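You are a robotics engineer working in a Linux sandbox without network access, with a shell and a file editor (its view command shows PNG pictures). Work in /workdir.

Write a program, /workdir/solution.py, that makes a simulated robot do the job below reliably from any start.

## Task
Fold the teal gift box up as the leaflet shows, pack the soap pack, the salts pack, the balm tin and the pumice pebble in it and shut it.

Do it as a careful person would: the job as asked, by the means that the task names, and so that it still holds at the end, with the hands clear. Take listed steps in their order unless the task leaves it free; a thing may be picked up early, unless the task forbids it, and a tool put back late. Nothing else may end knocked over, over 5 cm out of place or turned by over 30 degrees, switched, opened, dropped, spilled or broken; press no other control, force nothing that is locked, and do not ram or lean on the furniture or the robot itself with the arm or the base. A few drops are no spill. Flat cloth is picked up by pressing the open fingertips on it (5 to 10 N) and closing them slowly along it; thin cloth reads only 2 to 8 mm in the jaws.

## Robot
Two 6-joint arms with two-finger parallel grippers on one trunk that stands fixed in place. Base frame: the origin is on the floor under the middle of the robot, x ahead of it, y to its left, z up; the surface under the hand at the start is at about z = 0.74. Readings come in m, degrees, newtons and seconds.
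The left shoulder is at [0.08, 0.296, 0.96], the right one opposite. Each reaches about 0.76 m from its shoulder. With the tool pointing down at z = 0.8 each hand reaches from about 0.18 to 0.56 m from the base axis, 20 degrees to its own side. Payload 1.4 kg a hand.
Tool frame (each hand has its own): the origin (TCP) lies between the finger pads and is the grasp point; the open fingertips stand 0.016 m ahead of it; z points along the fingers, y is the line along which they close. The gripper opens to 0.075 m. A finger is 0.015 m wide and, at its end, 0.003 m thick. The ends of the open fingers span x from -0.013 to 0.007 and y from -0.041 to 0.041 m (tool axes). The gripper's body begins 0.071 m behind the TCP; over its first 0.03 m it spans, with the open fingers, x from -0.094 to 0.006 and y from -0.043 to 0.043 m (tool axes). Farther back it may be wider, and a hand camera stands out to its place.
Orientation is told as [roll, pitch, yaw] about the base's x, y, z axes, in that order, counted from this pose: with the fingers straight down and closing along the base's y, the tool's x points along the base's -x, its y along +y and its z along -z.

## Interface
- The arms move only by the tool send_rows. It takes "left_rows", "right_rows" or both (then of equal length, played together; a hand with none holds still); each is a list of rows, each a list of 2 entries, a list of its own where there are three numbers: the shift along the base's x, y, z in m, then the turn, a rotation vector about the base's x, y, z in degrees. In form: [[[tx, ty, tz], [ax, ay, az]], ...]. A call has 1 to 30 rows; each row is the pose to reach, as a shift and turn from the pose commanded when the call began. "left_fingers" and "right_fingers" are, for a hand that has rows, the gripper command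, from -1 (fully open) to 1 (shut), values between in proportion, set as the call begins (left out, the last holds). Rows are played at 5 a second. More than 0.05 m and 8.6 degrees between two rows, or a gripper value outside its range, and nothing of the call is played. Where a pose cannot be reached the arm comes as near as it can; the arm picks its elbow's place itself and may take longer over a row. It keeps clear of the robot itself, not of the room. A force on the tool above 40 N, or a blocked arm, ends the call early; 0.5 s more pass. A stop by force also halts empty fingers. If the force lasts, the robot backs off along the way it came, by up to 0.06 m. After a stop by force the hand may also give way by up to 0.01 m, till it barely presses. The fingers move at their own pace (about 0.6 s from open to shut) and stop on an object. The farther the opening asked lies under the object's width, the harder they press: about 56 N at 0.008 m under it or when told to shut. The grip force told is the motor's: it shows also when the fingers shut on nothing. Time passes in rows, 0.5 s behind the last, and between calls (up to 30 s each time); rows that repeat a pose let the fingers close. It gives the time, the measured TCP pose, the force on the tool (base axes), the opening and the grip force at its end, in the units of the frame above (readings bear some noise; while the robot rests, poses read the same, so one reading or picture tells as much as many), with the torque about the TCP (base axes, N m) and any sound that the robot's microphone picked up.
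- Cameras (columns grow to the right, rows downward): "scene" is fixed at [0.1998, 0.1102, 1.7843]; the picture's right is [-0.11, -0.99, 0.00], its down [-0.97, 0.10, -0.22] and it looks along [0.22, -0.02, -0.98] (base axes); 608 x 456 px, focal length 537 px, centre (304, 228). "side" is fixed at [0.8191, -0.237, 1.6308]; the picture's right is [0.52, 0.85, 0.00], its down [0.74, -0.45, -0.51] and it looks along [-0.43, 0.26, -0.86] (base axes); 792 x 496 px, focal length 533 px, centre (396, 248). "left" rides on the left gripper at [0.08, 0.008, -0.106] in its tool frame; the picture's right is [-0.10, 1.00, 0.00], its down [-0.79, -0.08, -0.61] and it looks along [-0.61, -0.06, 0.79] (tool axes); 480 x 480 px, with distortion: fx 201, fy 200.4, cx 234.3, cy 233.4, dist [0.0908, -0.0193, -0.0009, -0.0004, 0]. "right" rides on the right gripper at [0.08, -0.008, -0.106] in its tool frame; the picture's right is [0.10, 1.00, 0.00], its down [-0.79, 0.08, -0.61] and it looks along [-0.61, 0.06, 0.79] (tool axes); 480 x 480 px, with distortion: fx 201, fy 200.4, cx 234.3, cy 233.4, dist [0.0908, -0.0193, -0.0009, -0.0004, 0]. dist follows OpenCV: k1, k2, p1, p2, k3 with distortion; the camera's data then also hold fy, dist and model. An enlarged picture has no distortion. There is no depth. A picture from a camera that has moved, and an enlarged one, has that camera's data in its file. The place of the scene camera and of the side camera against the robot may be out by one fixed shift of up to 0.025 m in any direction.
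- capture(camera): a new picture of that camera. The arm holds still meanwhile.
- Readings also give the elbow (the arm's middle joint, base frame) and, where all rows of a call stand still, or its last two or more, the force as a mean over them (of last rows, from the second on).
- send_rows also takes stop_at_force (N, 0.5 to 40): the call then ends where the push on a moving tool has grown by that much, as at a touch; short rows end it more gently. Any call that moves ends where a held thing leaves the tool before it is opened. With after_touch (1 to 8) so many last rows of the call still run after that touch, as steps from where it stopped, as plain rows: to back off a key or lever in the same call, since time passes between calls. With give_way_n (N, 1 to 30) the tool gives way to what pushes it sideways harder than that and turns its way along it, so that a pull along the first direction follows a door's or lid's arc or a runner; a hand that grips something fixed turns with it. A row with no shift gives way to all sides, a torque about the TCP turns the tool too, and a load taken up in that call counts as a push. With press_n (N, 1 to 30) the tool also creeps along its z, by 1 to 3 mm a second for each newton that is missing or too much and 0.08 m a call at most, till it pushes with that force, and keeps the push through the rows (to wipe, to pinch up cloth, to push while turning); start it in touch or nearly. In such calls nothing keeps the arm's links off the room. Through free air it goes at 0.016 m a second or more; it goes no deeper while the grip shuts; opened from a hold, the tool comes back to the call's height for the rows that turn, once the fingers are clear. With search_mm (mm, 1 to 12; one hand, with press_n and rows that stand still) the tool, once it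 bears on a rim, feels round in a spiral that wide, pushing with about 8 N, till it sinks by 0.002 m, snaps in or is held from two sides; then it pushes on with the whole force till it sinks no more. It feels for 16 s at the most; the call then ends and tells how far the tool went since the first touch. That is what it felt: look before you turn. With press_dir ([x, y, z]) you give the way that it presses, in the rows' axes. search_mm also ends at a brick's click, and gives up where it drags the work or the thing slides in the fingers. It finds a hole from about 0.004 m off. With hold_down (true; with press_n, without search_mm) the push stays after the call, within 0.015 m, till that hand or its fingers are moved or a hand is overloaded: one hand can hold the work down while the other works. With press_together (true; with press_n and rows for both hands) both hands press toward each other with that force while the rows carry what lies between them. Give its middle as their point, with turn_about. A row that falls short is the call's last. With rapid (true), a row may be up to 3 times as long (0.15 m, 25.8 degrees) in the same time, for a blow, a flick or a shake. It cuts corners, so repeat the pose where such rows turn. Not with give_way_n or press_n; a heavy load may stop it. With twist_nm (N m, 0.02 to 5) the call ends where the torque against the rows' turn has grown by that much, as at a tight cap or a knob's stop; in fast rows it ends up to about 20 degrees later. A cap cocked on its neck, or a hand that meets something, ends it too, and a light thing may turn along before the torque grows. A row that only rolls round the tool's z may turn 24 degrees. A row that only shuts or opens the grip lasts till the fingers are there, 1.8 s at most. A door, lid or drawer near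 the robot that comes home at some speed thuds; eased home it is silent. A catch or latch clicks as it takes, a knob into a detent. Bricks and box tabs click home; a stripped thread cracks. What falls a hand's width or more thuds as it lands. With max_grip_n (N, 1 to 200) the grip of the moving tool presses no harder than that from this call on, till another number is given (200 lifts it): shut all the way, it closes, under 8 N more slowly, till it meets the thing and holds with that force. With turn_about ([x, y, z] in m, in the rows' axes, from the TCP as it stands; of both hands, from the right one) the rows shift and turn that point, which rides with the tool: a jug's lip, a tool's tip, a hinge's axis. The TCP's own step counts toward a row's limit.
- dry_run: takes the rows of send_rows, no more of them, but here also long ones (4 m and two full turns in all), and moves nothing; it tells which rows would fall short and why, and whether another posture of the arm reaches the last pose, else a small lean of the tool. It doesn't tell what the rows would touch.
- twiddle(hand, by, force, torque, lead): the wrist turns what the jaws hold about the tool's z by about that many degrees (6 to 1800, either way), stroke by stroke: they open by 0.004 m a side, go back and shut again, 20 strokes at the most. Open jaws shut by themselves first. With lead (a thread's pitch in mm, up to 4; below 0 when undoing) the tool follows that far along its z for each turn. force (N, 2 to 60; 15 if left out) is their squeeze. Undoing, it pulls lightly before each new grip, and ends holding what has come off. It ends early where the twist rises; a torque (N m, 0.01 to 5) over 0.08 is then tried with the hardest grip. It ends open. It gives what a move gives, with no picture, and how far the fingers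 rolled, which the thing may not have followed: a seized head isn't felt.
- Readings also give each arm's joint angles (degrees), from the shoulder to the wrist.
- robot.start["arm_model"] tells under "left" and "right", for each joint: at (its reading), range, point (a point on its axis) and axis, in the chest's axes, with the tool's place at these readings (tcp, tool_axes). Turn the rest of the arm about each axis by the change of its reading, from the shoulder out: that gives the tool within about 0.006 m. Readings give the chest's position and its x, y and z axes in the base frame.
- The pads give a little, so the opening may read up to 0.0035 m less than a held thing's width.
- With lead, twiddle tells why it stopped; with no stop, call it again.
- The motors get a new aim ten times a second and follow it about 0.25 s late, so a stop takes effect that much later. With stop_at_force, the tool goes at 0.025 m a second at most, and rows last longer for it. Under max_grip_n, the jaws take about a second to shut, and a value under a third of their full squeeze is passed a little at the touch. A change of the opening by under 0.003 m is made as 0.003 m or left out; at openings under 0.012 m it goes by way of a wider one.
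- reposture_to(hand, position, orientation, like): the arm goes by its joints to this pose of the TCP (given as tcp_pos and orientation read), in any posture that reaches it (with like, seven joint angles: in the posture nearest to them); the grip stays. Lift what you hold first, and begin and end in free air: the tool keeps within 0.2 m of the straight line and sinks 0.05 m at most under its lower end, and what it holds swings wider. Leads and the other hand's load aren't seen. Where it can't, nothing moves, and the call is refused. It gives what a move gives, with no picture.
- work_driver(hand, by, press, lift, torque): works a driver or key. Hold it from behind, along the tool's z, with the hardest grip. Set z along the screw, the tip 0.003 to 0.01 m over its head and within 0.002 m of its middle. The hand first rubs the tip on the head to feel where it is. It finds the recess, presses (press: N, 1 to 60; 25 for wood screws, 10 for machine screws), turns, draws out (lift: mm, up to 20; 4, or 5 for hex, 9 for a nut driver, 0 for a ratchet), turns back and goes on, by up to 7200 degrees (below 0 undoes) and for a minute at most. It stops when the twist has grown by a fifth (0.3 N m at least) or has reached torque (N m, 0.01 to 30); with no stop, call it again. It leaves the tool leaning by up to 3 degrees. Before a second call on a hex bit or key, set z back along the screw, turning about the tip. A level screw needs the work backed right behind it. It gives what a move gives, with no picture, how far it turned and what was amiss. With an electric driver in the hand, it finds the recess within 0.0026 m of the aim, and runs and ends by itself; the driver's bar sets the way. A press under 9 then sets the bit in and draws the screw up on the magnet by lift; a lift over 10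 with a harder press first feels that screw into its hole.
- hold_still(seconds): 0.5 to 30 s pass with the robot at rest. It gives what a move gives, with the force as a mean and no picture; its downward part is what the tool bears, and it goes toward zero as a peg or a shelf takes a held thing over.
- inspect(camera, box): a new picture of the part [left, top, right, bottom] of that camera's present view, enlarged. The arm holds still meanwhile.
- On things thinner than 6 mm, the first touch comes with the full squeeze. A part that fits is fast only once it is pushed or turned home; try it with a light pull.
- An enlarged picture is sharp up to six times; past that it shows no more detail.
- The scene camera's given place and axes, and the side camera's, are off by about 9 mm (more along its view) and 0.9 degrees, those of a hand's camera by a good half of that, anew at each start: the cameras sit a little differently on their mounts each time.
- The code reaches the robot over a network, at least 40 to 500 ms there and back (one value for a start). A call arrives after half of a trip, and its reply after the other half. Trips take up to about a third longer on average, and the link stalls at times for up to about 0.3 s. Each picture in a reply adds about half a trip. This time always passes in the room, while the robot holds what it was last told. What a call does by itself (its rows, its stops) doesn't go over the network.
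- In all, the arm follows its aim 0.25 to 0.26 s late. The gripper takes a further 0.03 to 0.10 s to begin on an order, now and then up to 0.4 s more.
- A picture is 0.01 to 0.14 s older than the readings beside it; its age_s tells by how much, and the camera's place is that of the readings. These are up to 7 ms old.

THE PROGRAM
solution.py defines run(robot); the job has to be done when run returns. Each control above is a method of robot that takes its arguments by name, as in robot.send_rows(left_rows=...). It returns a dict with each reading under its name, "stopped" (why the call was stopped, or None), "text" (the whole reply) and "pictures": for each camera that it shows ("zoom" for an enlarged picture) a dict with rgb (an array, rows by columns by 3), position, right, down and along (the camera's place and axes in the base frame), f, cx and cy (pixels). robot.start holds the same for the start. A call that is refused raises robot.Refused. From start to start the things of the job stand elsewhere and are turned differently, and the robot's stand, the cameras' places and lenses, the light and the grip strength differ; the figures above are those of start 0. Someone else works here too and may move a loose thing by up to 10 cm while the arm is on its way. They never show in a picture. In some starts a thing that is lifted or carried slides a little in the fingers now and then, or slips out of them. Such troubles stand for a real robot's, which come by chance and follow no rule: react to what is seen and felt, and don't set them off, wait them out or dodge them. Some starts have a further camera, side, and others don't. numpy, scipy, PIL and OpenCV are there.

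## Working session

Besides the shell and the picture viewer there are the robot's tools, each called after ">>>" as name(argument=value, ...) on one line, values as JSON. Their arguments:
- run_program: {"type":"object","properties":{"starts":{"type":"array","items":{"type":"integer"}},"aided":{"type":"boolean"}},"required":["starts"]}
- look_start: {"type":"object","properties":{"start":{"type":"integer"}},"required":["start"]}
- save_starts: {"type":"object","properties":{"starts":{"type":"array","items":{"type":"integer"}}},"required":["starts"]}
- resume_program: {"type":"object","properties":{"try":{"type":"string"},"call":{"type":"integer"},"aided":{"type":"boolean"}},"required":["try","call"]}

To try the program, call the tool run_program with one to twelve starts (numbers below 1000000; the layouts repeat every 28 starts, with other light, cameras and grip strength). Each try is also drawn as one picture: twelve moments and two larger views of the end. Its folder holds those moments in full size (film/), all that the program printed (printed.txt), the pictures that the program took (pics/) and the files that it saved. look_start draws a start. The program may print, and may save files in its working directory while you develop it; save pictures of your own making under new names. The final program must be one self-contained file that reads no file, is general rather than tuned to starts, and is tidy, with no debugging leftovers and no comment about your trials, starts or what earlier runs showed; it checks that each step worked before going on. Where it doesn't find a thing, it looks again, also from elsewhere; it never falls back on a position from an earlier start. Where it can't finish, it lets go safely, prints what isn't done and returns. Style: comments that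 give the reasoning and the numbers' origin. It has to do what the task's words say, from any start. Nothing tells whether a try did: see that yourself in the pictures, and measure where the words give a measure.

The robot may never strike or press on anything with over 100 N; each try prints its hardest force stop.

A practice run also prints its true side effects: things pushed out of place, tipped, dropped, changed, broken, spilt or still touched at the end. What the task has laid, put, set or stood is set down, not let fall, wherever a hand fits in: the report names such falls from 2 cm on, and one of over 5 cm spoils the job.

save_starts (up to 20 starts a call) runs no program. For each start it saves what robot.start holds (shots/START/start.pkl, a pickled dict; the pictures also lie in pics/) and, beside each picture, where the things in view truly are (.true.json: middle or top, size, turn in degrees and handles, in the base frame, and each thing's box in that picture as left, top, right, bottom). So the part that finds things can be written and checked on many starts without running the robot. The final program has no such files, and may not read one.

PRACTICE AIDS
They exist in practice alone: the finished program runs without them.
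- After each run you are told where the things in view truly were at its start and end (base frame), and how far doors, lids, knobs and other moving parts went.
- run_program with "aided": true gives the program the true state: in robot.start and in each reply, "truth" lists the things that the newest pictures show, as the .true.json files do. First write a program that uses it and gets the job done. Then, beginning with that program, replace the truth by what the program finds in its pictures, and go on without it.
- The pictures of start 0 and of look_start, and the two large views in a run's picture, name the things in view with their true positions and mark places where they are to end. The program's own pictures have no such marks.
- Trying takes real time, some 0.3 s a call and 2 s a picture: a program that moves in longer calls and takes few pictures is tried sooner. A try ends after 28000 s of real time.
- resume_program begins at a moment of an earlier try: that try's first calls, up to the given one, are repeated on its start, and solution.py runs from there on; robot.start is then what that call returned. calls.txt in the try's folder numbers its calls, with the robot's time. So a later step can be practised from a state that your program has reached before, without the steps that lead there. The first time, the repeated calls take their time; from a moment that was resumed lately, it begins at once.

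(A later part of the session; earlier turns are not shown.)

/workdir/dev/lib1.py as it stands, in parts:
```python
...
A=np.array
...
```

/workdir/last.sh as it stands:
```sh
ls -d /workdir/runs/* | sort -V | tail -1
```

```bash
cd /workdir && ls -la . dev && cat b1.sh && cat dev/lib0.py dev/kin.py
```

```text
.:
total 80
drwxr-xr-x  7 agent agent  4096 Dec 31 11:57 .
drwxr-xr-x 22 root  root   4096 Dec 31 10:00 ..
-rwxr-xr-x  1 agent agent   211 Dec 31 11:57 b1.sh
drwxr-xr-x  2 agent agent  4096 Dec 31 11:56 dev
-rw-r--r--  1 agent agent   767 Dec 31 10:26 geo.py
-rwxr-xr-x  1 agent agent    42 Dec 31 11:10 last.sh
-rw-r--r--  1 agent agent   716 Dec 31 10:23 mont.py
drwxr-xr-x  2 agent agent  4096 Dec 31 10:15 pics
drwxr-xr-x 15 agent agent  4096 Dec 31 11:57 runs
drwxr-xr-x 42 agent agent  4096 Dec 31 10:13 shots
-rw-r--r--  1 agent agent 27002 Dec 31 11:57 solution.py
drwxr-xr-x  3 agent agent  4096 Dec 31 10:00 start0
-rw-r--r--  1 agent agent   497 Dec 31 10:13 summ.py

dev:
total 104
drwxr-xr-x 2 agent agent  4096 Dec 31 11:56 .
drwxr-xr-x 7 agent agent  4096 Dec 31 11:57 ..
-rw-r--r-- 1 agent agent 27870 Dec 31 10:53 D.pkl
-rw-r--r-- 1 agent agent   747 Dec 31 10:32 a1.py
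-rw-r--r-- 1 agent agent   935 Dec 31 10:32 a2.py
-rw-r--r-- 1 agent agent  1194 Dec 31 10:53 a3.py
-rw-r--r-- 1 agent agent  2077 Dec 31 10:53 a4.py
-rw-r--r-- 1 agent agent  1216 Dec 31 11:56 a5.py
-rw-r--r-- 1 agent agent  1343 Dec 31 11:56 body.py
-rw-r--r-- 1 agent agent  1039 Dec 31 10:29 e1.py
-rw-r--r-- 1 agent agent   841 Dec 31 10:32 e2.py
-rw-r--r-- 1 agent agent   977 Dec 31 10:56 e3.py
-rw-r--r-- 1 agent agent  1514 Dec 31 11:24 e4.py
-rw-r--r-- 1 agent agent  1274 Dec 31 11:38 e5.py
-rw-r--r-- 1 agent agent  1060 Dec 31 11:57 e6.py
-rw-r--r-- 1 agent agent  2781 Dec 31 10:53 flat.py
-rw-r--r-- 1 agent agent  2047 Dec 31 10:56 kin.py
-rw-r--r-- 1 agent agent  3326 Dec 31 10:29 lib0.py
-rw-r--r-- 1 agent agent  5765 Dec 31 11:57 lib1.py
cd /workdir; cat dev/lib0.py dev/kin.py dev/body.py dev/lib1.py dev/$1.py > solution.py
if [ -n "$2" ]; then echo "STATE='$(base64 -w0 runs/$2*/mark_$3.pkl)'" >> solution.py; grep "MARK $3" runs/$2*/out.txt; fi
import numpy as np, json, pickle, cv2
from scipy.spatial.transform import Rotation as Rot
np.set_printoptions(precision=4,suppress=True,linewidth=200)
DOWN=np.diag([-1.,1,-1])
def unit(v): v=np.asarray(v,float); return v/np.linalg.norm(v)
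def rot(axis,deg): return Rot.from_rotvec(unit(axis)*np.radians(deg)).as_matrix()
EX,EY,EZ=np.eye(3)
def rv(R): return np.degrees(Rot.from_matrix(R).as_rotvec())
TIP=np.array([0,0,0.016])
class Bot:
    def __init__(s,robot):
        s.r=robot; s.last=robot.start; s.log=[]
        s.cmd={h:s.pose(h) for h in ('left','right')}
    def pose(s,h):
        R=Rot.from_euler('xyz',s.last[h+'_orientation'],degrees=True).as_matrix()@DOWN
        return np.array(s.last[h+'_tcp_pos'])+R@TIP,R
    def go(s,left=None,right=None,v=0.03,w=6,fl=None,fr=None,hold=0,**kw):
        P={h:p if isinstance(p,list) else [p] for h,p in (('left',left),('right',right)) if p is not None}
        m=max(len(p) for p in P.values()); seq={h:[] for h in P}; cur={h:s.cmd[h] for h in P}
        for i in range(m):
            t={h:p[min(i,len(p)-1)] for h,p in P.items()}
            n=max(1,max(int(np.ceil(max(np.linalg.norm(t[h][0]-cur[h][0])/v,np.linalg.norm(rv(t[h][1]@cur[h][1].T))/w))) for h in P))
            for h in P:
                d=Rot.from_matrix(t[h][1]@cur[h][1].T).as_rotvec()
                for k in range(1,n+1): seq[h].append((cur[h][0]+(t[h][0]-cur[h][0])*k/n,Rot.from_rotvec(d*k/n).as_matrix()@cur[h][1]))
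                cur[h]=seq[h][-1]
        for h in P: seq[h]+=[seq[h][-1]]*hold
        N=len(seq[h])
        for a in range(0,N,30):
            args=dict(kw)
            for h in P:
                p0,R0=s.cmd[h]
                args[h+'_rows']=[[((p-R@TIP)-(p0-R0@TIP)).tolist(),rv(R@R0.T).tolist()] for p,R in seq[h][a:a+30]]
                s.cmd[h]=seq[h][a:a+30][-1]
            if fl is not None: args['left_fingers']=fl
            if fr is not None: args['right_fingers']=fr
            s.last=s.r.send_rows(**args)
            s.log.append(('go',dict(s.cmd),s.last))
            if s.last['stopped']: print('STOP',s.last['stopped']); break
            for k in s.last:
                if 'sound' in k or 'heard' in k: print(k,s.last[k])
    def show(s,h,tag=''):
        p,R=s.pose(h)
        print(tag,h[0],'p',(p*1000).round(1),'err',((p-s.cmd[h][0])*1000).round(1),rv(R@s.cmd[h][1].T).round(1),'F',s.last[h+'_contact_force'])
    def pic(s,cam,box=None):
        r=s.r.capture(camera=cam) if box is None else s.r.inspect(camera=cam,box=[int(b) for b in box])
        s.log.append(('pic',cam,r)); return r
    def zoom(s,cam,p,size):
        c=s.cams[cam] if hasattr(s,'cams') else s.r.start['pictures'][cam]; d=np.asarray(p)-c['position']; z=d@c['along']
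        u=d@c['right']/z*c['f']+c['cx']; v=d@c['down']/z*c['f']+c['cy']; k=size/2/z*c['f']
        return s.pic(cam,[max(0,u-k),max(0,v-k*.7),min(2*c['cx'],u+k),min(2*c['cy'],v+k*.7)])
    def save(s): pickle.dump(s.log,open('log.pkl','wb'))
def angles(r):
    o={t['name'][14:]:t['now'] for t in r['truth'] if 'now' in t and abs(t['now'])>0.5}
    for t in r['truth']:
        if t['name']=='teal gift box': o['box']=(t['centre'],t['yaw'],t['tilt'])
    return o
def boxframe(r):
    t=[t for t in r['truth'] if t['name']=='teal gift box'][0]
    return np.array(t['centre'][:2]+[0.74]),rot(EZ,t['yaw']+180)
class Kin:
    def __init__(s,m,chest):
        k=[0,1,3,4,5,6]
        s.at=np.array(m['at'])[k]; s.rng=np.array(m['range'])[k]
        s.pt=np.array(m['point'])[k]+chest; s.ax=np.array([unit(m['axis'][i]) for i in k])
        R=Rot.from_matrix(np.array(m['tool_axes']).T).as_matrix()
        s.R0=R; s.p0=np.array(m['tcp'])+chest+R@TIP
        t=np.linalg.lstsq(np.column_stack([s.ax[4],-s.ax[5]]),s.pt[5]-s.pt[4],rcond=None)[0]
        W=s.pt[4]+t[0]*s.ax[4]; s.wrist=R.T@(W-s.p0)
        s.out=np.cross(s.ax[1],EZ); s.az0=np.degrees(np.arctan2(s.out[1],s.out[0]))
        pl=np.array([[(p-s.pt[0])@s.out,p[2]] for p in (s.pt[1],s.pt[2],s.pt[3],W)])
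        s.sh=pl[0]; d=np.diff(pl,axis=0); s.L=np.linalg.norm(d,axis=1); a=np.degrees(np.arctan2(d[:,0],d[:,1]))
        s.off=(a-np.cumsum(s.at[1:4])+180)%360-180
        s.sg=np.sign(s.ax[0][2]); s.s5=np.sign(s.ax[4]@s.out); s.s6=np.sign(s.ax[5]@R[:,2])
    def fk(s,q):
        p,R=s.p0,s.R0
        for i in range(5,-1,-1):
            M=rot(s.ax[i],q[i]-s.at[i]); p=s.pt[i]+M@(p-s.pt[i]); R=M@R
        return p,R
    def ik(s,p,R):
        W=p+R@s.wrist; d=W-s.pt[0]; az=np.arctan2(d[1],d[0]); o=np.array([np.cos(az),np.sin(az),0]); n=np.cross(EZ,o)
        z=R[:,2]; a=np.arctan2(z@o,z[2])%(2*np.pi); lean=np.arcsin(z@n)
        u=np.array([d@o,W[2]])-s.sh-s.L[2]*np.array([np.sin(a),np.cos(a)]); r=np.linalg.norm(u)
        c=(r*r-s.L[0]**2-s.L[1]**2)/(2*s.L[0]*s.L[1]); e=np.arccos(np.clip(c,-1,1))
        a2=np.arctan2(u[0],u[1])-np.arctan2(s.L[1]*np.sin(e),s.L[0]+s.L[1]*np.cos(e))
        ab=np.degrees([a2,a2+e,a])-s.off
        x0=o*np.cos(a)-EZ*np.sin(a)
        roll=np.arctan2(np.cross(x0,R[:,0])@z,x0@R[:,0])
        return np.array([s.sg*np.degrees(az),ab[0],ab[1]-ab[0],ab[2]-ab[1],90+s.s5*np.degrees(lean),s.s6*np.degrees(roll)])
    def axes(k,q):
        M=np.eye(3);t=np.zeros(3);A=[];P=[]
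        for i in range(6):
            a=M@k.ax[i];p=M@k.pt[i]+t;A.append(a);P.append(p)
            r=rot(a,q[i]-k.at[i]);M=r@M;t=p+r@(t-p)
        return np.array(A),np.array(P)
```

```bash
cd /workdir && cat dev/body.py dev/flat.py dev/lib1.py dev/e6.py
```

```text
def _line(a,b,r,n):
    r=np.broadcast_to(r,2); return np.column_stack([np.linspace(a,b,n),np.linspace(r[0],r[1],n)])
def hand_balls(w):
    "mm, tool frame, origin at the fingertips"
    B=[_line([-44,0,-190],[-44,0,-115],33,5),_line([-20,0,-140],[65,0,-135],8,7),[[86,0,-133,25]]]
    for x in (-6,-44,-82): B.append(_line([x,-34,-92],[x,34,-92],13,5))
    for s in (1,-1):
        h=w/2
        B+=[_line([2,s*(h+1),-3],[1,s*(h+4),-26],(3,5),5),_line([-4,s*(h+1),-3],[-19,s*(h+4),-26],(3,5),5),
            _line([-1,s*(h+6),-34],[-8,s*(h+15),-70],(7,15),4),_line([-22,s*(h+6),-34],[-42,s*(h+15),-70],(7,15),4),[[-75,s*(h+15),-77,13]]]
    return np.vstack(B)/1000
def balls(K,q,w):
    a,P=K.axes(q); p,R=K.fk(q); W=p+R@K.wrist
    H=hand_balls(w); H[:,:3]=H[:,:3]@R.T+p
    o=a[4]*K.s5; f=rot(a[1],13.77)@unit(P[3]-P[2]); knee=P[3]-f*.245
    return np.vstack([H,_line(P[1],P[2],.042,6),_line(knee,P[3]-f*.04,.036,6),_line(P[3]-a[3]*.012,P[3]+a[3]*.012,.039,2),
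       _line(W+o*.06,W+o*.075,.036,2),_line(P[3]+o*.03,W+o*.04,.032,3)])
def gap(a,b):
    return (np.linalg.norm(a[:,None,:3]-b[None,:,:3],axis=2)-a[:,None,3]-b[None,:,3]).min()
def bar_gap(a):
    a=a[a[:,0]>-1]; n=len(hand_balls(0)); a=np.vstack([a[:n],a[n+9:]])
    d=np.maximum(np.abs(a[:,:3]-[0,0,.868])-[.14,.42,.025],0); return (np.linalg.norm(d,axis=1)-a[:,3]).min()
HALF=[(0,191),(40,191),(40,193.7),(72,193.7),(72,191),(96,191),(99,146.5),(99,139.5),(103.5,139.5),(105,146.8),(137.5,146.8),(148,128),(148,88.3),(149.5,88.3),(149.5,-88.3),(148,-88.3),(148,-124),(137.5,-142.7),(105,-142.7),(97.5,-145.5),(108,-149),(124,-167),(136.3,-190),(136.3,-291),(97.4,-305.5),(97,-312.6),(91.3,-313.5),(79.6,-352.4),(0,-352.4)]
def outline(step=6):
    P=[];N=[];I=[]
    for sg in (1,-1):
        for i,(a,b) in enumerate(zip(HALF,HALF[1:])):
            a=np.array(a,float);b=np.array(b,float);L=np.linalg.norm(b-a)
            if L<15: continue
            n=int((L-6)/step)+1; t=(b-a)/L
            for s in np.linspace(3,L-3,n):
                p=a+t*s; P.append([sg*p[0],p[1],3]); N.append([-t[1]*sg,t[0],0]); I.append(i)
    return np.array(P)/1000,np.array(N),np.array(I)
def camR(c): return Rot.from_matrix(np.column_stack([c['right'],c['down'],c['along']])).as_matrix()
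def proj(c,Pc):
    z=np.maximum(Pc[...,2],1e-3); x=Pc[...,0]/z;y=Pc[...,1]/z
    if 'dist' in c and c['dist'] is not None:
        k1,k2,p1,p2,k3=c['dist']; r=np.minimum(x*x+y*y,3.5); g=1+k1*r+k2*r*r
        x,y=x*g+2*p1*x*y+p2*(r+2*x*x),y*g+p1*(r+2*y*y)+2*p2*x*y
    return np.stack([x*c['f']+c['cx'],y*c.get('fy',c['f'])+c['cy']],-1)-0.5
def samp(im,uv): return cv2.remap(im,uv[...,0].astype('f4'),uv[...,1].astype('f4'),cv2.INTER_LINEAR,borderValue=np.nan)
from scipy.optimize import least_squares
def fitflat(c,C,B,pos,R):
    rgb=c['rgb'].astype('f4'); t=(rgb[...,1]+rgb[...,2])/2-rgb[...,0]; tn=t/(rgb.sum(-1)/3+20)
    P,N,I=outline(); P=P@B.T+C; N=N@B.T
    for w in (40,25,12,6,4,4):
        Pc=(P-pos)@R; uv=proj(c,Pc); T=np.cross(EZ,N); d=proj(c,(P+T*1e-3-pos)@R)-uv; n=np.stack([d[:,1],-d[:,0]],-1); n/=np.linalg.norm(n,axis=1)[:,None]+1e-9
        n*=np.sign(((proj(c,(P+N*1e-3-pos)@R)-uv)*n).sum(1))[:,None]
        s=np.arange(-w-3,w+3.1,.5); U=uv[:,None]+n[:,None]*s[:,None]; a=samp(t,U); an=samp(tn,U)
        g=a[:,4:-8]-a[:,8:-4]; ok=(an[:,:-12]>.15)&(an[:,12:]<-.08); G=np.where(ok,g,0); G=np.nan_to_num(G); k=G.argmax(1); ii=np.arange(len(k))
        good=(G[ii,k]>15)&(Pc[:,2]>.02)&(k>0)&(k<G.shape[1]-1)&(np.hypot(Pc[:,0],Pc[:,1])<1.7*Pc[:,2])
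        k=np.clip(k,1,G.shape[1]-2); l,m,r=g[ii,k-1],g[ii,k],g[ii,k+1]; off=s[6:-6][k]+.5*np.nan_to_num(np.clip(.5*(l-r)/(l-2*m+r-1e-6),-1,1))
        tgt=(uv+n*off[:,None])[good]; ng=n[good]; Pg=P[good]
        def f(x): return np.r_[((proj(c,(Pg-pos-x[:3]*1e-3)@(Rot.from_rotvec(x[3:]*.01).as_matrix()@R))-tgt)*ng).sum(1),x*(.3 if w>10 else .02)]
        o=least_squares(f,np.zeros(6),loss='soft_l1',f_scale=w/10)
        pos=pos+o.x[:3]*1e-3; R=Rot.from_rotvec(o.x[3:]*.01).as_matrix()@R
    return pos,R,good.sum(),np.std(o.fun[:-6]),np.linalg.inv(o.jac.T@o.jac),I[good],o.fun[:-6]*Pc[good,2]/c['f']*1000
_out=open('out.txt','w')
import builtins
def print(*a,**k): builtins.print(*a,**k,file=_out,flush=True)
A=np.array
HANDS=('left','right')
KP=A([80,80,80,10,10,10.]); DB=A([.42,1.5,.8,1.,.85,.8]); BIAS=A([0,.2,.1,0,0,0])
OFF0={'left':2*A([-0.1,0.6,-0.9,1.2,0.2,-0.8]),'right':2*A([0.1,-0.2,0.4,-0.4,0.3,-1.2])}
def tool(z,x=None,y=None):
    z=unit(z)
    if x is None: x=np.cross(y,z)
    x=unit(A(x)-z*(z@x)); return np.column_stack([x,np.cross(z,x),z])
def lean(az,t):
    az,t=np.radians([az,t]); return A([np.cos(az)*np.sin(t),np.sin(az)*np.sin(t),-np.cos(t)])
class Bot1(Bot):
    def __init__(s,robot):
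        s.r=robot; s.last=robot.start; s.log=[]; s.cams=robot.start['pictures']
        s.K={h:Kin(robot.start['arm_model'][h],A(robot.start['chest position'])) for h in HANDS}
        s.cmd={h:s.pose(h) for h in HANDS}; s.off=OFF0
        s.qc={h:s.K[h].ik(*s.cmd[h]) for h in HANDS}; s.qd=dict(s.qc); s.sg={h:np.zeros(6) for h in HANDS}
        s.des={h:s.K[h].fk(s.qc[h]+s.off[h]) for h in HANDS}
    def q(s,h): return A(s.last[h+'_joint angles'])[[0,1,3,4,5,6]]
    def true(s,h): return s.K[h].fk(s.q(h)+s.off[h])
    def W(s,p,R,F=(0,0,0)): return s.C+s.B@A(p)/1000,s.B@R,s.B@A(F,float)
    def go(s,left=None,right=None,v=0.025,w=6,fl=None,fr=None,hold=0,**kw):
        P={h:p if isinstance(p,list) else [p] for h,p in (('left',left),('right',right)) if p is not None}
        m=max(len(p) for p in P.values()); seq={h:[] for h in P}
        for i in range(m):
            t={h:(*p[min(i,len(p)-1)],np.zeros(3))[:3] for h,p in P.items()}; cur={h:(*d,np.zeros(3))[:3] for h,d in s.des.items()}
            n=max(1,max(int(np.ceil(max(np.linalg.norm(t[h][0]-cur[h][0])/v,np.linalg.norm(rv(t[h][1]@cur[h][1].T))/w,np.linalg.norm(t[h][2]-cur[h][2])/3))) for h in P))
            for k in range(1,n+1):
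                qc={}
                for h in P:
                    d=Rot.from_matrix(t[h][1]@cur[h][1].T).as_rotvec(); K=s.K[h]
                    s.des[h]=(cur[h][0]+(t[h][0]-cur[h][0])*k/n,Rot.from_rotvec(d*k/n).as_matrix()@cur[h][1],cur[h][2]+(t[h][2]-cur[h][2])*k/n)
                    q=K.ik(*s.des[h])-s.off[h]
                    s.sg[h]=np.clip(s.sg[h]+(q-s.qd[h])/.2,-1,1); s.qd[h]=q
                    ax,Pj=K.axes(q); c=q+DB*s.sg[h]-BIAS+np.degrees(np.cross(ax,s.des[h][0]-Pj)@s.des[h][2]/KP); lo=K.rng[:,0]+1; lo[2]=20; qc[h]=np.clip(c,lo,K.rng[:,1]-1)
                    if k==n and abs(qc[h]-c).max()>.5: print('LIMIT',h,q.round())
                for sub in range(1,30):
                    ps={h:[s.K[h].fk(s.qc[h]+(qc[h]-s.qc[h])*j/sub) for j in range(sub+1)] for h in P}
                    if all(np.linalg.norm(a[0]-b[0])<.045 and np.linalg.norm(rv(a[1]@b[1].T))<8.3 for p in ps.values() for a,b in zip(p,p[1:])): break
                for h in P: seq[h]+=ps[h][1:]; s.qc[h]=qc[h]
        for h in P: seq[h]+=[seq[h][-1]]*hold
        N=len(seq[h])
        for a in range(0,N,30):
            args=dict(kw)
            for h in P:
                p0,R0=s.cmd[h]
                args[h+'_rows']=[[((p-R@TIP)-(p0-R0@TIP)).tolist(),rv(R@R0.T).tolist()] for p,R in seq[h][a:a+30]]
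                s.cmd[h]=seq[h][a:a+30][-1]
            d=s.r.dry_run(**{k:v for k,v in args.items() if k.endswith('_rows')})
            if 'short' in d['text'] and not hasattr(s,'nodry'): print('DRY',d['text'][:400]); raise SystemError('dry')
            if fl is not None: args['left_fingers']=fl
            if fr is not None: args['right_fingers']=fr
            s.last=s.r.send_rows(**args)
            s.log.append(('go',dict(s.qc),s.last))
            for l in s.last['text'].split('\n'):
                if not l.startswith(('left_','right_','chest','clock','truth')) and 'joints allow' not in l: print('  >>',l[:200])
    def show(s,h,tag=''):
        p,R=s.true(h)
        print(tag,h[0],((p-s.C)@s.B*1000).round(1),'e',((p-s.des[h][0])@s.B*1000).round(1),'dq',(s.q(h)-s.qc[h]).round(1),'F',(A(s.last[h+'_contact_force'])@s.B).round(),angles(s.last))

class Count:
    def __init__(s,r): s._r=r; s.n=0; s.start=r.start
    def __getattr__(s,k):
        f=getattr(s._r,k)
        if k=='Refused': return f
        def g(**kw): s.n+=1; return f(**kw)
        return g
import base64,traceback
def mark(b,name):
    pickle.dump((b.r.n,{k:v for k,v in b.__dict__.items() if k not in('r','log')}|{'K':{h:k.__dict__ for h,k in b.K.items()},'cams':{n:{k:v for k,v in c.items() if k!='rgb'} for n,c in b.cams.items()}}),open(f'mark_{name}.pkl','wb')); print('MARK',name,b.r.n)
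def run(robot):
    robot=Count(robot)
    if 'STATE' in globals():
        b=Bot1.__new__(Bot1); robot.n,d=pickle.loads(base64.b64decode(STATE)); b.__dict__.update(d); b.r=robot; b.log=[]
        for h in HANDS: k=Kin.__new__(Kin); k.__dict__.update(b.K[h]); b.K[h]=k
    else: b=Bot1(robot); b.C,b.B=boxframe(robot.start)
    try: main(b)
    except Exception: print(traceback.format_exc()[-400:])
    b.save()

def fin(p,R,y): return A(p,float)-R[:,1]*y,R

def margin(K,q): return min((q-K.rng[:,0]-[0,0,24,0,15,0]).min(),(K.rng[:,1]-q-[0,0,0,0,15,0]).min())
def best(b,h,p,others,w=0,wo=75,leans=(0,15,30,45),pref=.15):
    o='left' if h=='right' else 'right'
    O=np.vstack([balls(b.K[o],b.K[o].ik(*x[:2]),wo) for x in others]); res=[]
    for ln in leans:
        for az in (range(0,360,20) if ln else [0]):
            for ro in range(0,360,30):
                R=tool(lean(az,ln),x=lean(ro,90)); q=b.K[h].ik(*b.W(p,R)[:2]); m=margin(b.K[h],q)
                if m<6: continue
                Bl=balls(b.K[h],q,w); g=min(gap(Bl,O),bar_gap(Bl)+.02)*1000
                if Bl[12,2]<.74+.08: continue
                res.append((min(g,60)-pref*ln+min(m,20)*.3,ln,az,ro,g))
    r=max(res); print('best',np.round(r)); return tool(lean(r[2],r[1]),x=lean(r[3],90))
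def main(b):
    W=b.W
    Rr=tool(lean(60,30),x=[-1,-.5,0])
    b.go(right=W([20,-100,30],Rr))
    Rl=tool(lean(0,15),x=[0,1,0]); H=A([75,-15,3.])
    Rr=best(b,'right',H,[W(*fin([x,25,z],Rl,-37.5)) for x,z in((-115,0),(-60,30))])
    b.go(right=W(H+[0,0,30],Rr))
    b.go(right=[W(H,Rr),W(H,Rr,[0,0,-15])],v=.006); b.show('right')
    b.pic('side')
    b.C,b.B=boxframe(b.last)
    Rl=tool(lean(0,15),x=[0,1,0]); F=lambda x,z: W(*fin([x,25,z],Rl,-37.5))
    def arc(a,r): return F(-101.5-r*np.cos(np.radians(a)),r*np.sin(np.radians(a)))
    b.go(left=F(-153,25)); b.go(left=F(-153,-3),v=.005); b.show('left')
    for x,z in ((-115,-1),(-115,6),(-115,15),(-113,25),(-110,35),(-105,40)):
        b.go(left=F(x,z),v=.003); b.show('left',z)
    mark(b,'b')
    b.pic('left')
    for x,z in ((-135,35),(-150,25),(-100,35),(-90,35),(-130,35),(-80,35),(-70,35),(-120,35),(-120,35),(-60,30),(-50,25),(-120,35)):
        b.go(left=F(x,z),v=.005); b.show('left',x)
    b.last=b.r.hold_still(seconds=10); b.show('left')
    b.pic('left'); b.pic('side')
    mark(b,'c')
```

```bash
cd /workdir && sed -i 's/q=K.ik(\*s.des\[h\])-s.off\[h\]/q=K.ik(*s.des[h][:2])-s.off[h]/' dev/lib1.py && ./b1.sh e6 012 a
```

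```text
MARK a 21
```

>>> resume_program(try="012_start0", call=21, aided=true)

```text
start 0: the program ran to its end; ended at 100 s after 51 calls; force stops 0; side effects: gift box back is still touched; picture: runs/016_start0/film.png
truly, at the start (base frame, m): teal gift box middle [0.386, 0.062, 0.741], turned -159.0 degrees; soap pack middle [0.326, 0.433, 0.751], turned -120.0 degrees; teal gift box inside top [0.387, 0.061, 0.743], turned -159.0 degrees; salts pack middle [0.531, -0.302, 0.751], turned -141.0 degrees; balm tin middle [0.316, -0.292, 0.75], turned 1.0 degrees; pumice pebble middle [0.446, 0.416, 0.751], turned 67.0 degrees; teal gift box inner wall middle [0.325, 0.221, 0.741], turned to 0.0 degrees (shut 90.0, open 0.0); teal gift box right back ear middle [0.311, -0.091, 0.741], turned to 0.0 degrees (shut 90.0, open 0.0); teal gift box wall top middle [0.335, 0.196, 0.741], turned to -0.0 degrees (shut 90.0, open 0.0); teal gift box front wall middle [0.344, 0.17, 0.741], turned to -0.0 degrees (shut 90.0, open 0.0); teal gift box right lid wing middle [0.361, -0.194, 0.741], turned to 0.0 degrees (shut 90.0, open 0.0); teal gift box back wall middle [0.428, -0.046, 0.741], turned to -0.0 degrees (shut 90.0, open 0.0); teal gift box right side middle [0.269, 0.017, 0.741], turned to 0.0 degrees (shut 90.0, open 0.0); teal gift box left front ear middle [0.461, 0.217, 0.741], turned to -0.0 degrees (shut 90.0, open 0.0); teal gift box right front ear middle [0.227, 0.126, 0.741], turned to -0.0 degrees (shut 90.0, open 0.0); teal gift box lid middle [0.468, -0.149, 0.741], turned to 0.0 degrees (shut 90.0, open 0.0)
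truly, at the end (base frame, m): teal gift box middle [0.426, 0.08, 0.742], turned -172.0 degrees; soap pack middle [0.326, 0.433, 0.751], turned -120.0 degrees; teal gift box inside top [0.426, 0.078, 0.743], turned -172.0 degrees; salts pack middle [0.531, -0.304, 0.751], turned -142.0 degrees; balm tin middle [0.316, -0.292, 0.75], turned 1.0 degrees; pumice pebble middle [0.446, 0.416, 0.751], turned 67.0 degrees; teal gift box left side middle [0.55, 0.096, 0.742], turned to 0.6 degrees (shut 90.0, open 0.0); teal gift box right side middle [0.301, 0.063, 0.742], turned to 0.6 degrees (shut 90.0, open 0.0); teal gift box left back ear middle [0.565, -0.018, 0.742], turned to 1.3 degrees (shut 90.0, open 0.0); teal gift box back wall middle [0.441, -0.035, 0.741], turned to 0.0 degrees (shut 90.0, open 0.0); teal gift box right front ear middle [0.286, 0.18, 0.742], turned to -0.2 degrees (shut 90.0, open 0.0); teal gift box right back ear middle [0.317, -0.051, 0.742], turned to 0.1 degrees (shut 90.0, open 0.0); teal gift box front wall middle [0.411, 0.194, 0.742], turned to -0.3 degrees (shut 90.0, open 0.0); teal gift box left front ear middle [0.535, 0.213, 0.742], turned to -0.0 degrees (shut 90.0, open 0.0); teal gift box wall top middle [0.407, 0.222, 0.742], turned to 0.0 degrees (shut 90.0, open 0.0); teal gift box inner wall middle [0.403, 0.248, 0.742], turned to 0.0 degrees (shut 90.0, open 0.0)
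truly, parts that move: teal gift box inner wall turns from 90 (shut) to 0 (open) degrees: 0 at the start, 0 to 0 on the way, 0 at the end; teal gift box right back ear turns from 90 (shut) to 0 (open) degrees: 0 at the start, 0 to 0.3 on the way, 0.1 at the end; teal gift box wall top turns from 90 (shut) to 0 (open) degrees: -0 at the start, -0 to -0 on the way, 0 at the end; teal gift box front wall turns from 90 (shut) to 0 (open) degrees: -0 at the start, -0.3 to -0 on the way, -0.3 at the end; teal gift box right lid wing turns from 90 (shut) to 0 (open) degrees: 0 at the start, 0 to 0 on the way, 0 at the end; teal gift box back wall turns from 90 (shut) to 0 (open) degrees: -0 at the start, -0.1 to 2.3 on the way, 0 at the end; teal gift box right side turns from 90 (shut) to 0 (open) degrees: 0 at the start, -0.1 to 4.2 on the way, 0.6 at the end; teal gift box left front ear turns from 90 (shut) to 0 (open) degrees: -0 at the start, -0 to -0 on the way, -0 at the end
```

```bash
cd /workdir && cat $(./last.sh)/out.txt | cut -c1-260; ls $(./last.sh) $(./last.sh)/pics
```

```text
best [ 46.  45. 100.  90.  50.]
 r [ 80.5 -17.8   6.5] e [ 5.5 -2.8  3.5] dq [ 0.4 -8.9 -2.1  0.2 -7.6  0.1] F [ 1.  2. 23.] {'box': ([0.417, 0.072, 0.742], -169.0, 0)}
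 l [-117.5   26.    10.4] e [-0.7  1.   3.7] dq [-0.3 -1.8 -1.   2.3 -0.8 -0.7] F [-0. -0. 11.] {'box': ([0.417, 0.072, 0.742], -169.0, 0)}
-1 l [-111.1   29.6    5.9] e [-32.3   4.6  -2.8] dq [ 1.9 -1.8  1.4  3.3 -4.4  2.6] F [-11.   4.   5.] {'box': ([0.418, 0.073, 0.742], -169.0, 0)}
6 l [-105.    35.7    8.8] e [-26.2  10.7  -6.9] dq [ 1.1  2.1  1.5  3.  -3.5  1.2] F [-4. -0. -5.] {'box': ([0.422, 0.076, 0.742], -171.0, 0)}
15 l [-103.9   36.2   16.7] e [-25.1  11.2  -8. ] dq [ 1.   2.1  1.8  2.5 -3.3  1.1] F [-4. -0. -6.] {'right side': 1.4, 'left back ear': 2.4, 'back wall': 2.3, 'box': ([0.423, 0.077, 0.746], -171.0, 2)}
25 l [-102.4   38.    24.7] e [-25.7  13.  -10. ] dq [ 1.   2.2  2.2  2.1 -3.1  1.1] F [-5.  1. -6.] {'right side': 2.9, 'left side': 2.0, 'left back ear': 2.1, 'back wall': 1.9, 'box': ([0.424, 0.078, 0.749], -171.0, 3)}
35 l [-100.6   38.6   34.1] e [-26.8  13.6 -10.6] dq [ 1.1  2.2  2.3  2.2 -3.1  1.2] F [-5.  0. -6.] {'right side': 3.7, 'left side': 4.3, 'left back ear': 1.6, 'back wall': 1.3, 'box': ([0.424, 0.078, 0.752], -172.0, 5)}
40 l [-98.1  41.6  39.5] e [-29.3  16.6 -10.2] dq [ 1.2  2.1  2.6  2.9 -3.   1.4] F [-5.  1. -6.] {'right side': 4.2, 'left side': 5.8, 'left back ear': 1.4, 'back wall': 0.9, 'box': ([0.426, 0.079, 0.753], -172.0, 6)}
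MARK b 44
-135 l [-97.6  23.8  45.9] e [ 1.2 -1.2  1.2] dq [-0.7  1.6 -0.9  1.1 -1.2 -1.2] F [ 4. -5. -2.] {'left side': 0.6, 'right side': 0.7, 'left back ear': 1.3, 'box': ([0.426, 0.08, 0.742], -172.0, 0)}
-150 l [-114.3   27.2   34.7] e [-0.5  2.2 -0. ] dq [-0.5 -1.7 -0.1  0.7 -0.8 -0.8] F [1. 0. 4.] {'right side': 0.7, 'left side': 0.6, 'left back ear': 1.3, 'box': ([0.426, 0.08, 0.742], -172.0, 0)}
-100 l [-66.2  26.4  43.6] e [-2.5  1.4 -1.2] dq [ 0.6 -1.1  0.9 -0.6  0.9  1.1] F [-5.  6.  1.] {'left side': 0.6, 'right side': 0.7, 'left back ear': 1.3, 'box': ([0.426, 0.08, 0.742], -172.0, 0)}
-90 l [-56.5  27.   44.1] e [-2.7  2.  -0.6] dq [ 0.5 -1.4  1.2 -0.7  0.7  0.8] F [-4.  5.  1.] {'left side': 0.6, 'right side': 0.7, 'left back ear': 1.3, 'box': ([0.426, 0.08, 0.742], -172.0, 0)}
-130 l [-92.6  24.1  45.8] e [ 1.2 -0.9  1.1] dq [-0.6  1.6 -0.9  1.1 -1.2 -1.2] F [ 5. -7. -2.] {'left side': 0.6, 'right side': 0.7, 'left back ear': 1.3, 'box': ([0.426, 0.08, 0.742], -172.0, 0)}
-80 l [-45.5  27.   44.1] e [-1.7  2.  -0.6] dq [ 0.4 -1.3  1.1 -0.7  0.7  0.7] F [-5.  7.  1.] {'left side': 0.6, 'right side': 0.7, 'left back ear': 1.3, 'box': ([0.426, 0.08, 0.742], -172.0, 0)}
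-70 l [-35.8  27.1  42.9] e [-2.1  2.1 -1.8] dq [ 0.4 -1.1  1.  -0.7  0.7  0.7] F [-5.  6.  1.] {'left side': 0.6, 'right side': 0.6, 'left back ear': 1.3, 'box': ([0.426, 0.08, 0.742], -172.0, 0)}
-120 l [-83.1  23.9  45.9] e [ 0.6 -1.1  1.2] dq [-0.4  1.5 -0.8  0.9 -0.9 -0.8] F [ 4. -5. -2.] {'left side': 0.6, 'right side': 0.6, 'left back ear': 1.3, 'box': ([0.426, 0.08, 0.742], -172.0, 0)}
-120 l [-82.7  23.7  46. ] e [ 1.  -1.3  1.3] dq [-0.4  1.5 -0.8  0.8 -0.8 -0.7] F [ 4. -6. -2.] {'left side': 0.6, 'right side': 0.6, 'left back ear': 1.3, 'box': ([0.426, 0.08, 0.742], -172.0, 0)}
-60 l [-26.   26.4  38.5] e [-2.2  1.4 -1.2] dq [ 0.5 -1.5  1.5 -1.2  0.7  0.9] F [-4.  6.  1.] {'left side': 0.6, 'right side': 0.6, 'left back ear': 1.3, 'box': ([0.426, 0.08, 0.742], -172.0, 0)}
-50 l [-14.8  24.5  34.8] e [-1.  -0.5  0.1] dq [ 0.5 -1.3  0.9  1.1  0.7  0.6] F [-5.  6.  1.] {'left side': 0.6, 'left back ear': 1.3, 'right side': 0.6, 'box': ([0.426, 0.08, 0.742], -172.0, 0)}
-120 l [-81.1  23.6  46. ] e [ 2.7 -1.4  1.3] dq [-0.7  1.6 -1.   0.3 -1.  -1. ] F [ 5. -6. -2.] {'left side': 0.6, 'right side': 0.6, 'left back ear': 1.3, 'box': ([0.426, 0.08, 0.742], -172.0, 0)}
 l [-82.4  24.5  46.1] e [ 1.4 -0.5  1.3] dq [-0.6  1.4 -0.7  0.3 -1.  -0.9] F [ 4. -5. -2.] {'left side': 0.6, 'right side': 0.6, 'left back ear': 1.3, 'box': ([0.426, 0.08, 0.742], -172.0, 0)}
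MARK c 72
/workdir/runs/016_start0:
calls.txt
film
film.png
log.pkl
mark_b.pkl
mark_c.pkl
out.txt
pics
printed.txt
solution.py

/workdir/runs/016_start0/pics:
035_side.json
035_side.png
055_left.json
055_left.png
088_left.json
088_left.png
089_side.json
089_side.png
```

View /workdir/runs/016_start0/film.png

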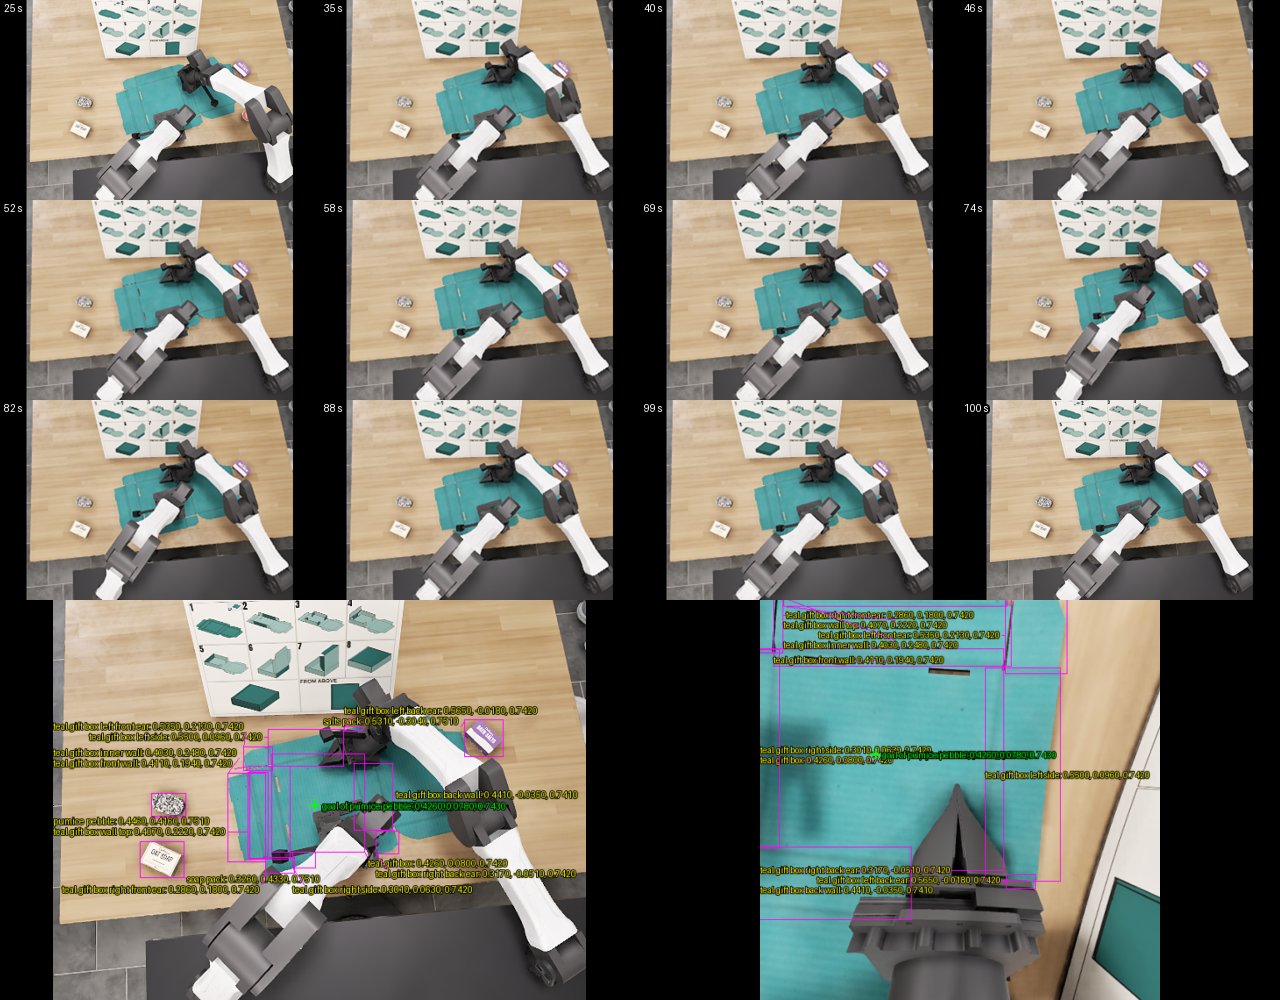

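```bash
cd /workdir && python3 - <<'E'
s=open('dev/e6.py').read()
s=s.replace("H=A([75,-15,3.])","H=A([15,-5,3.])").replace("((-115,0),(-60,30))","((-115,0),(-80,30))")
s=s.replace("for x,z in ((-135,35),(-150,25),(-100,35),(-90,35),(-130,35),(-80,35),(-70,35),(-120,35),(-120,35),(-60,30),(-50,25),(-120,35)):","for x,z in ((-95,40),(-85,40),(-150,35)):")
open('dev/e6.py','w').write(s)
E
./b1.sh e6 012 a
```

```text
MARK a 21
```

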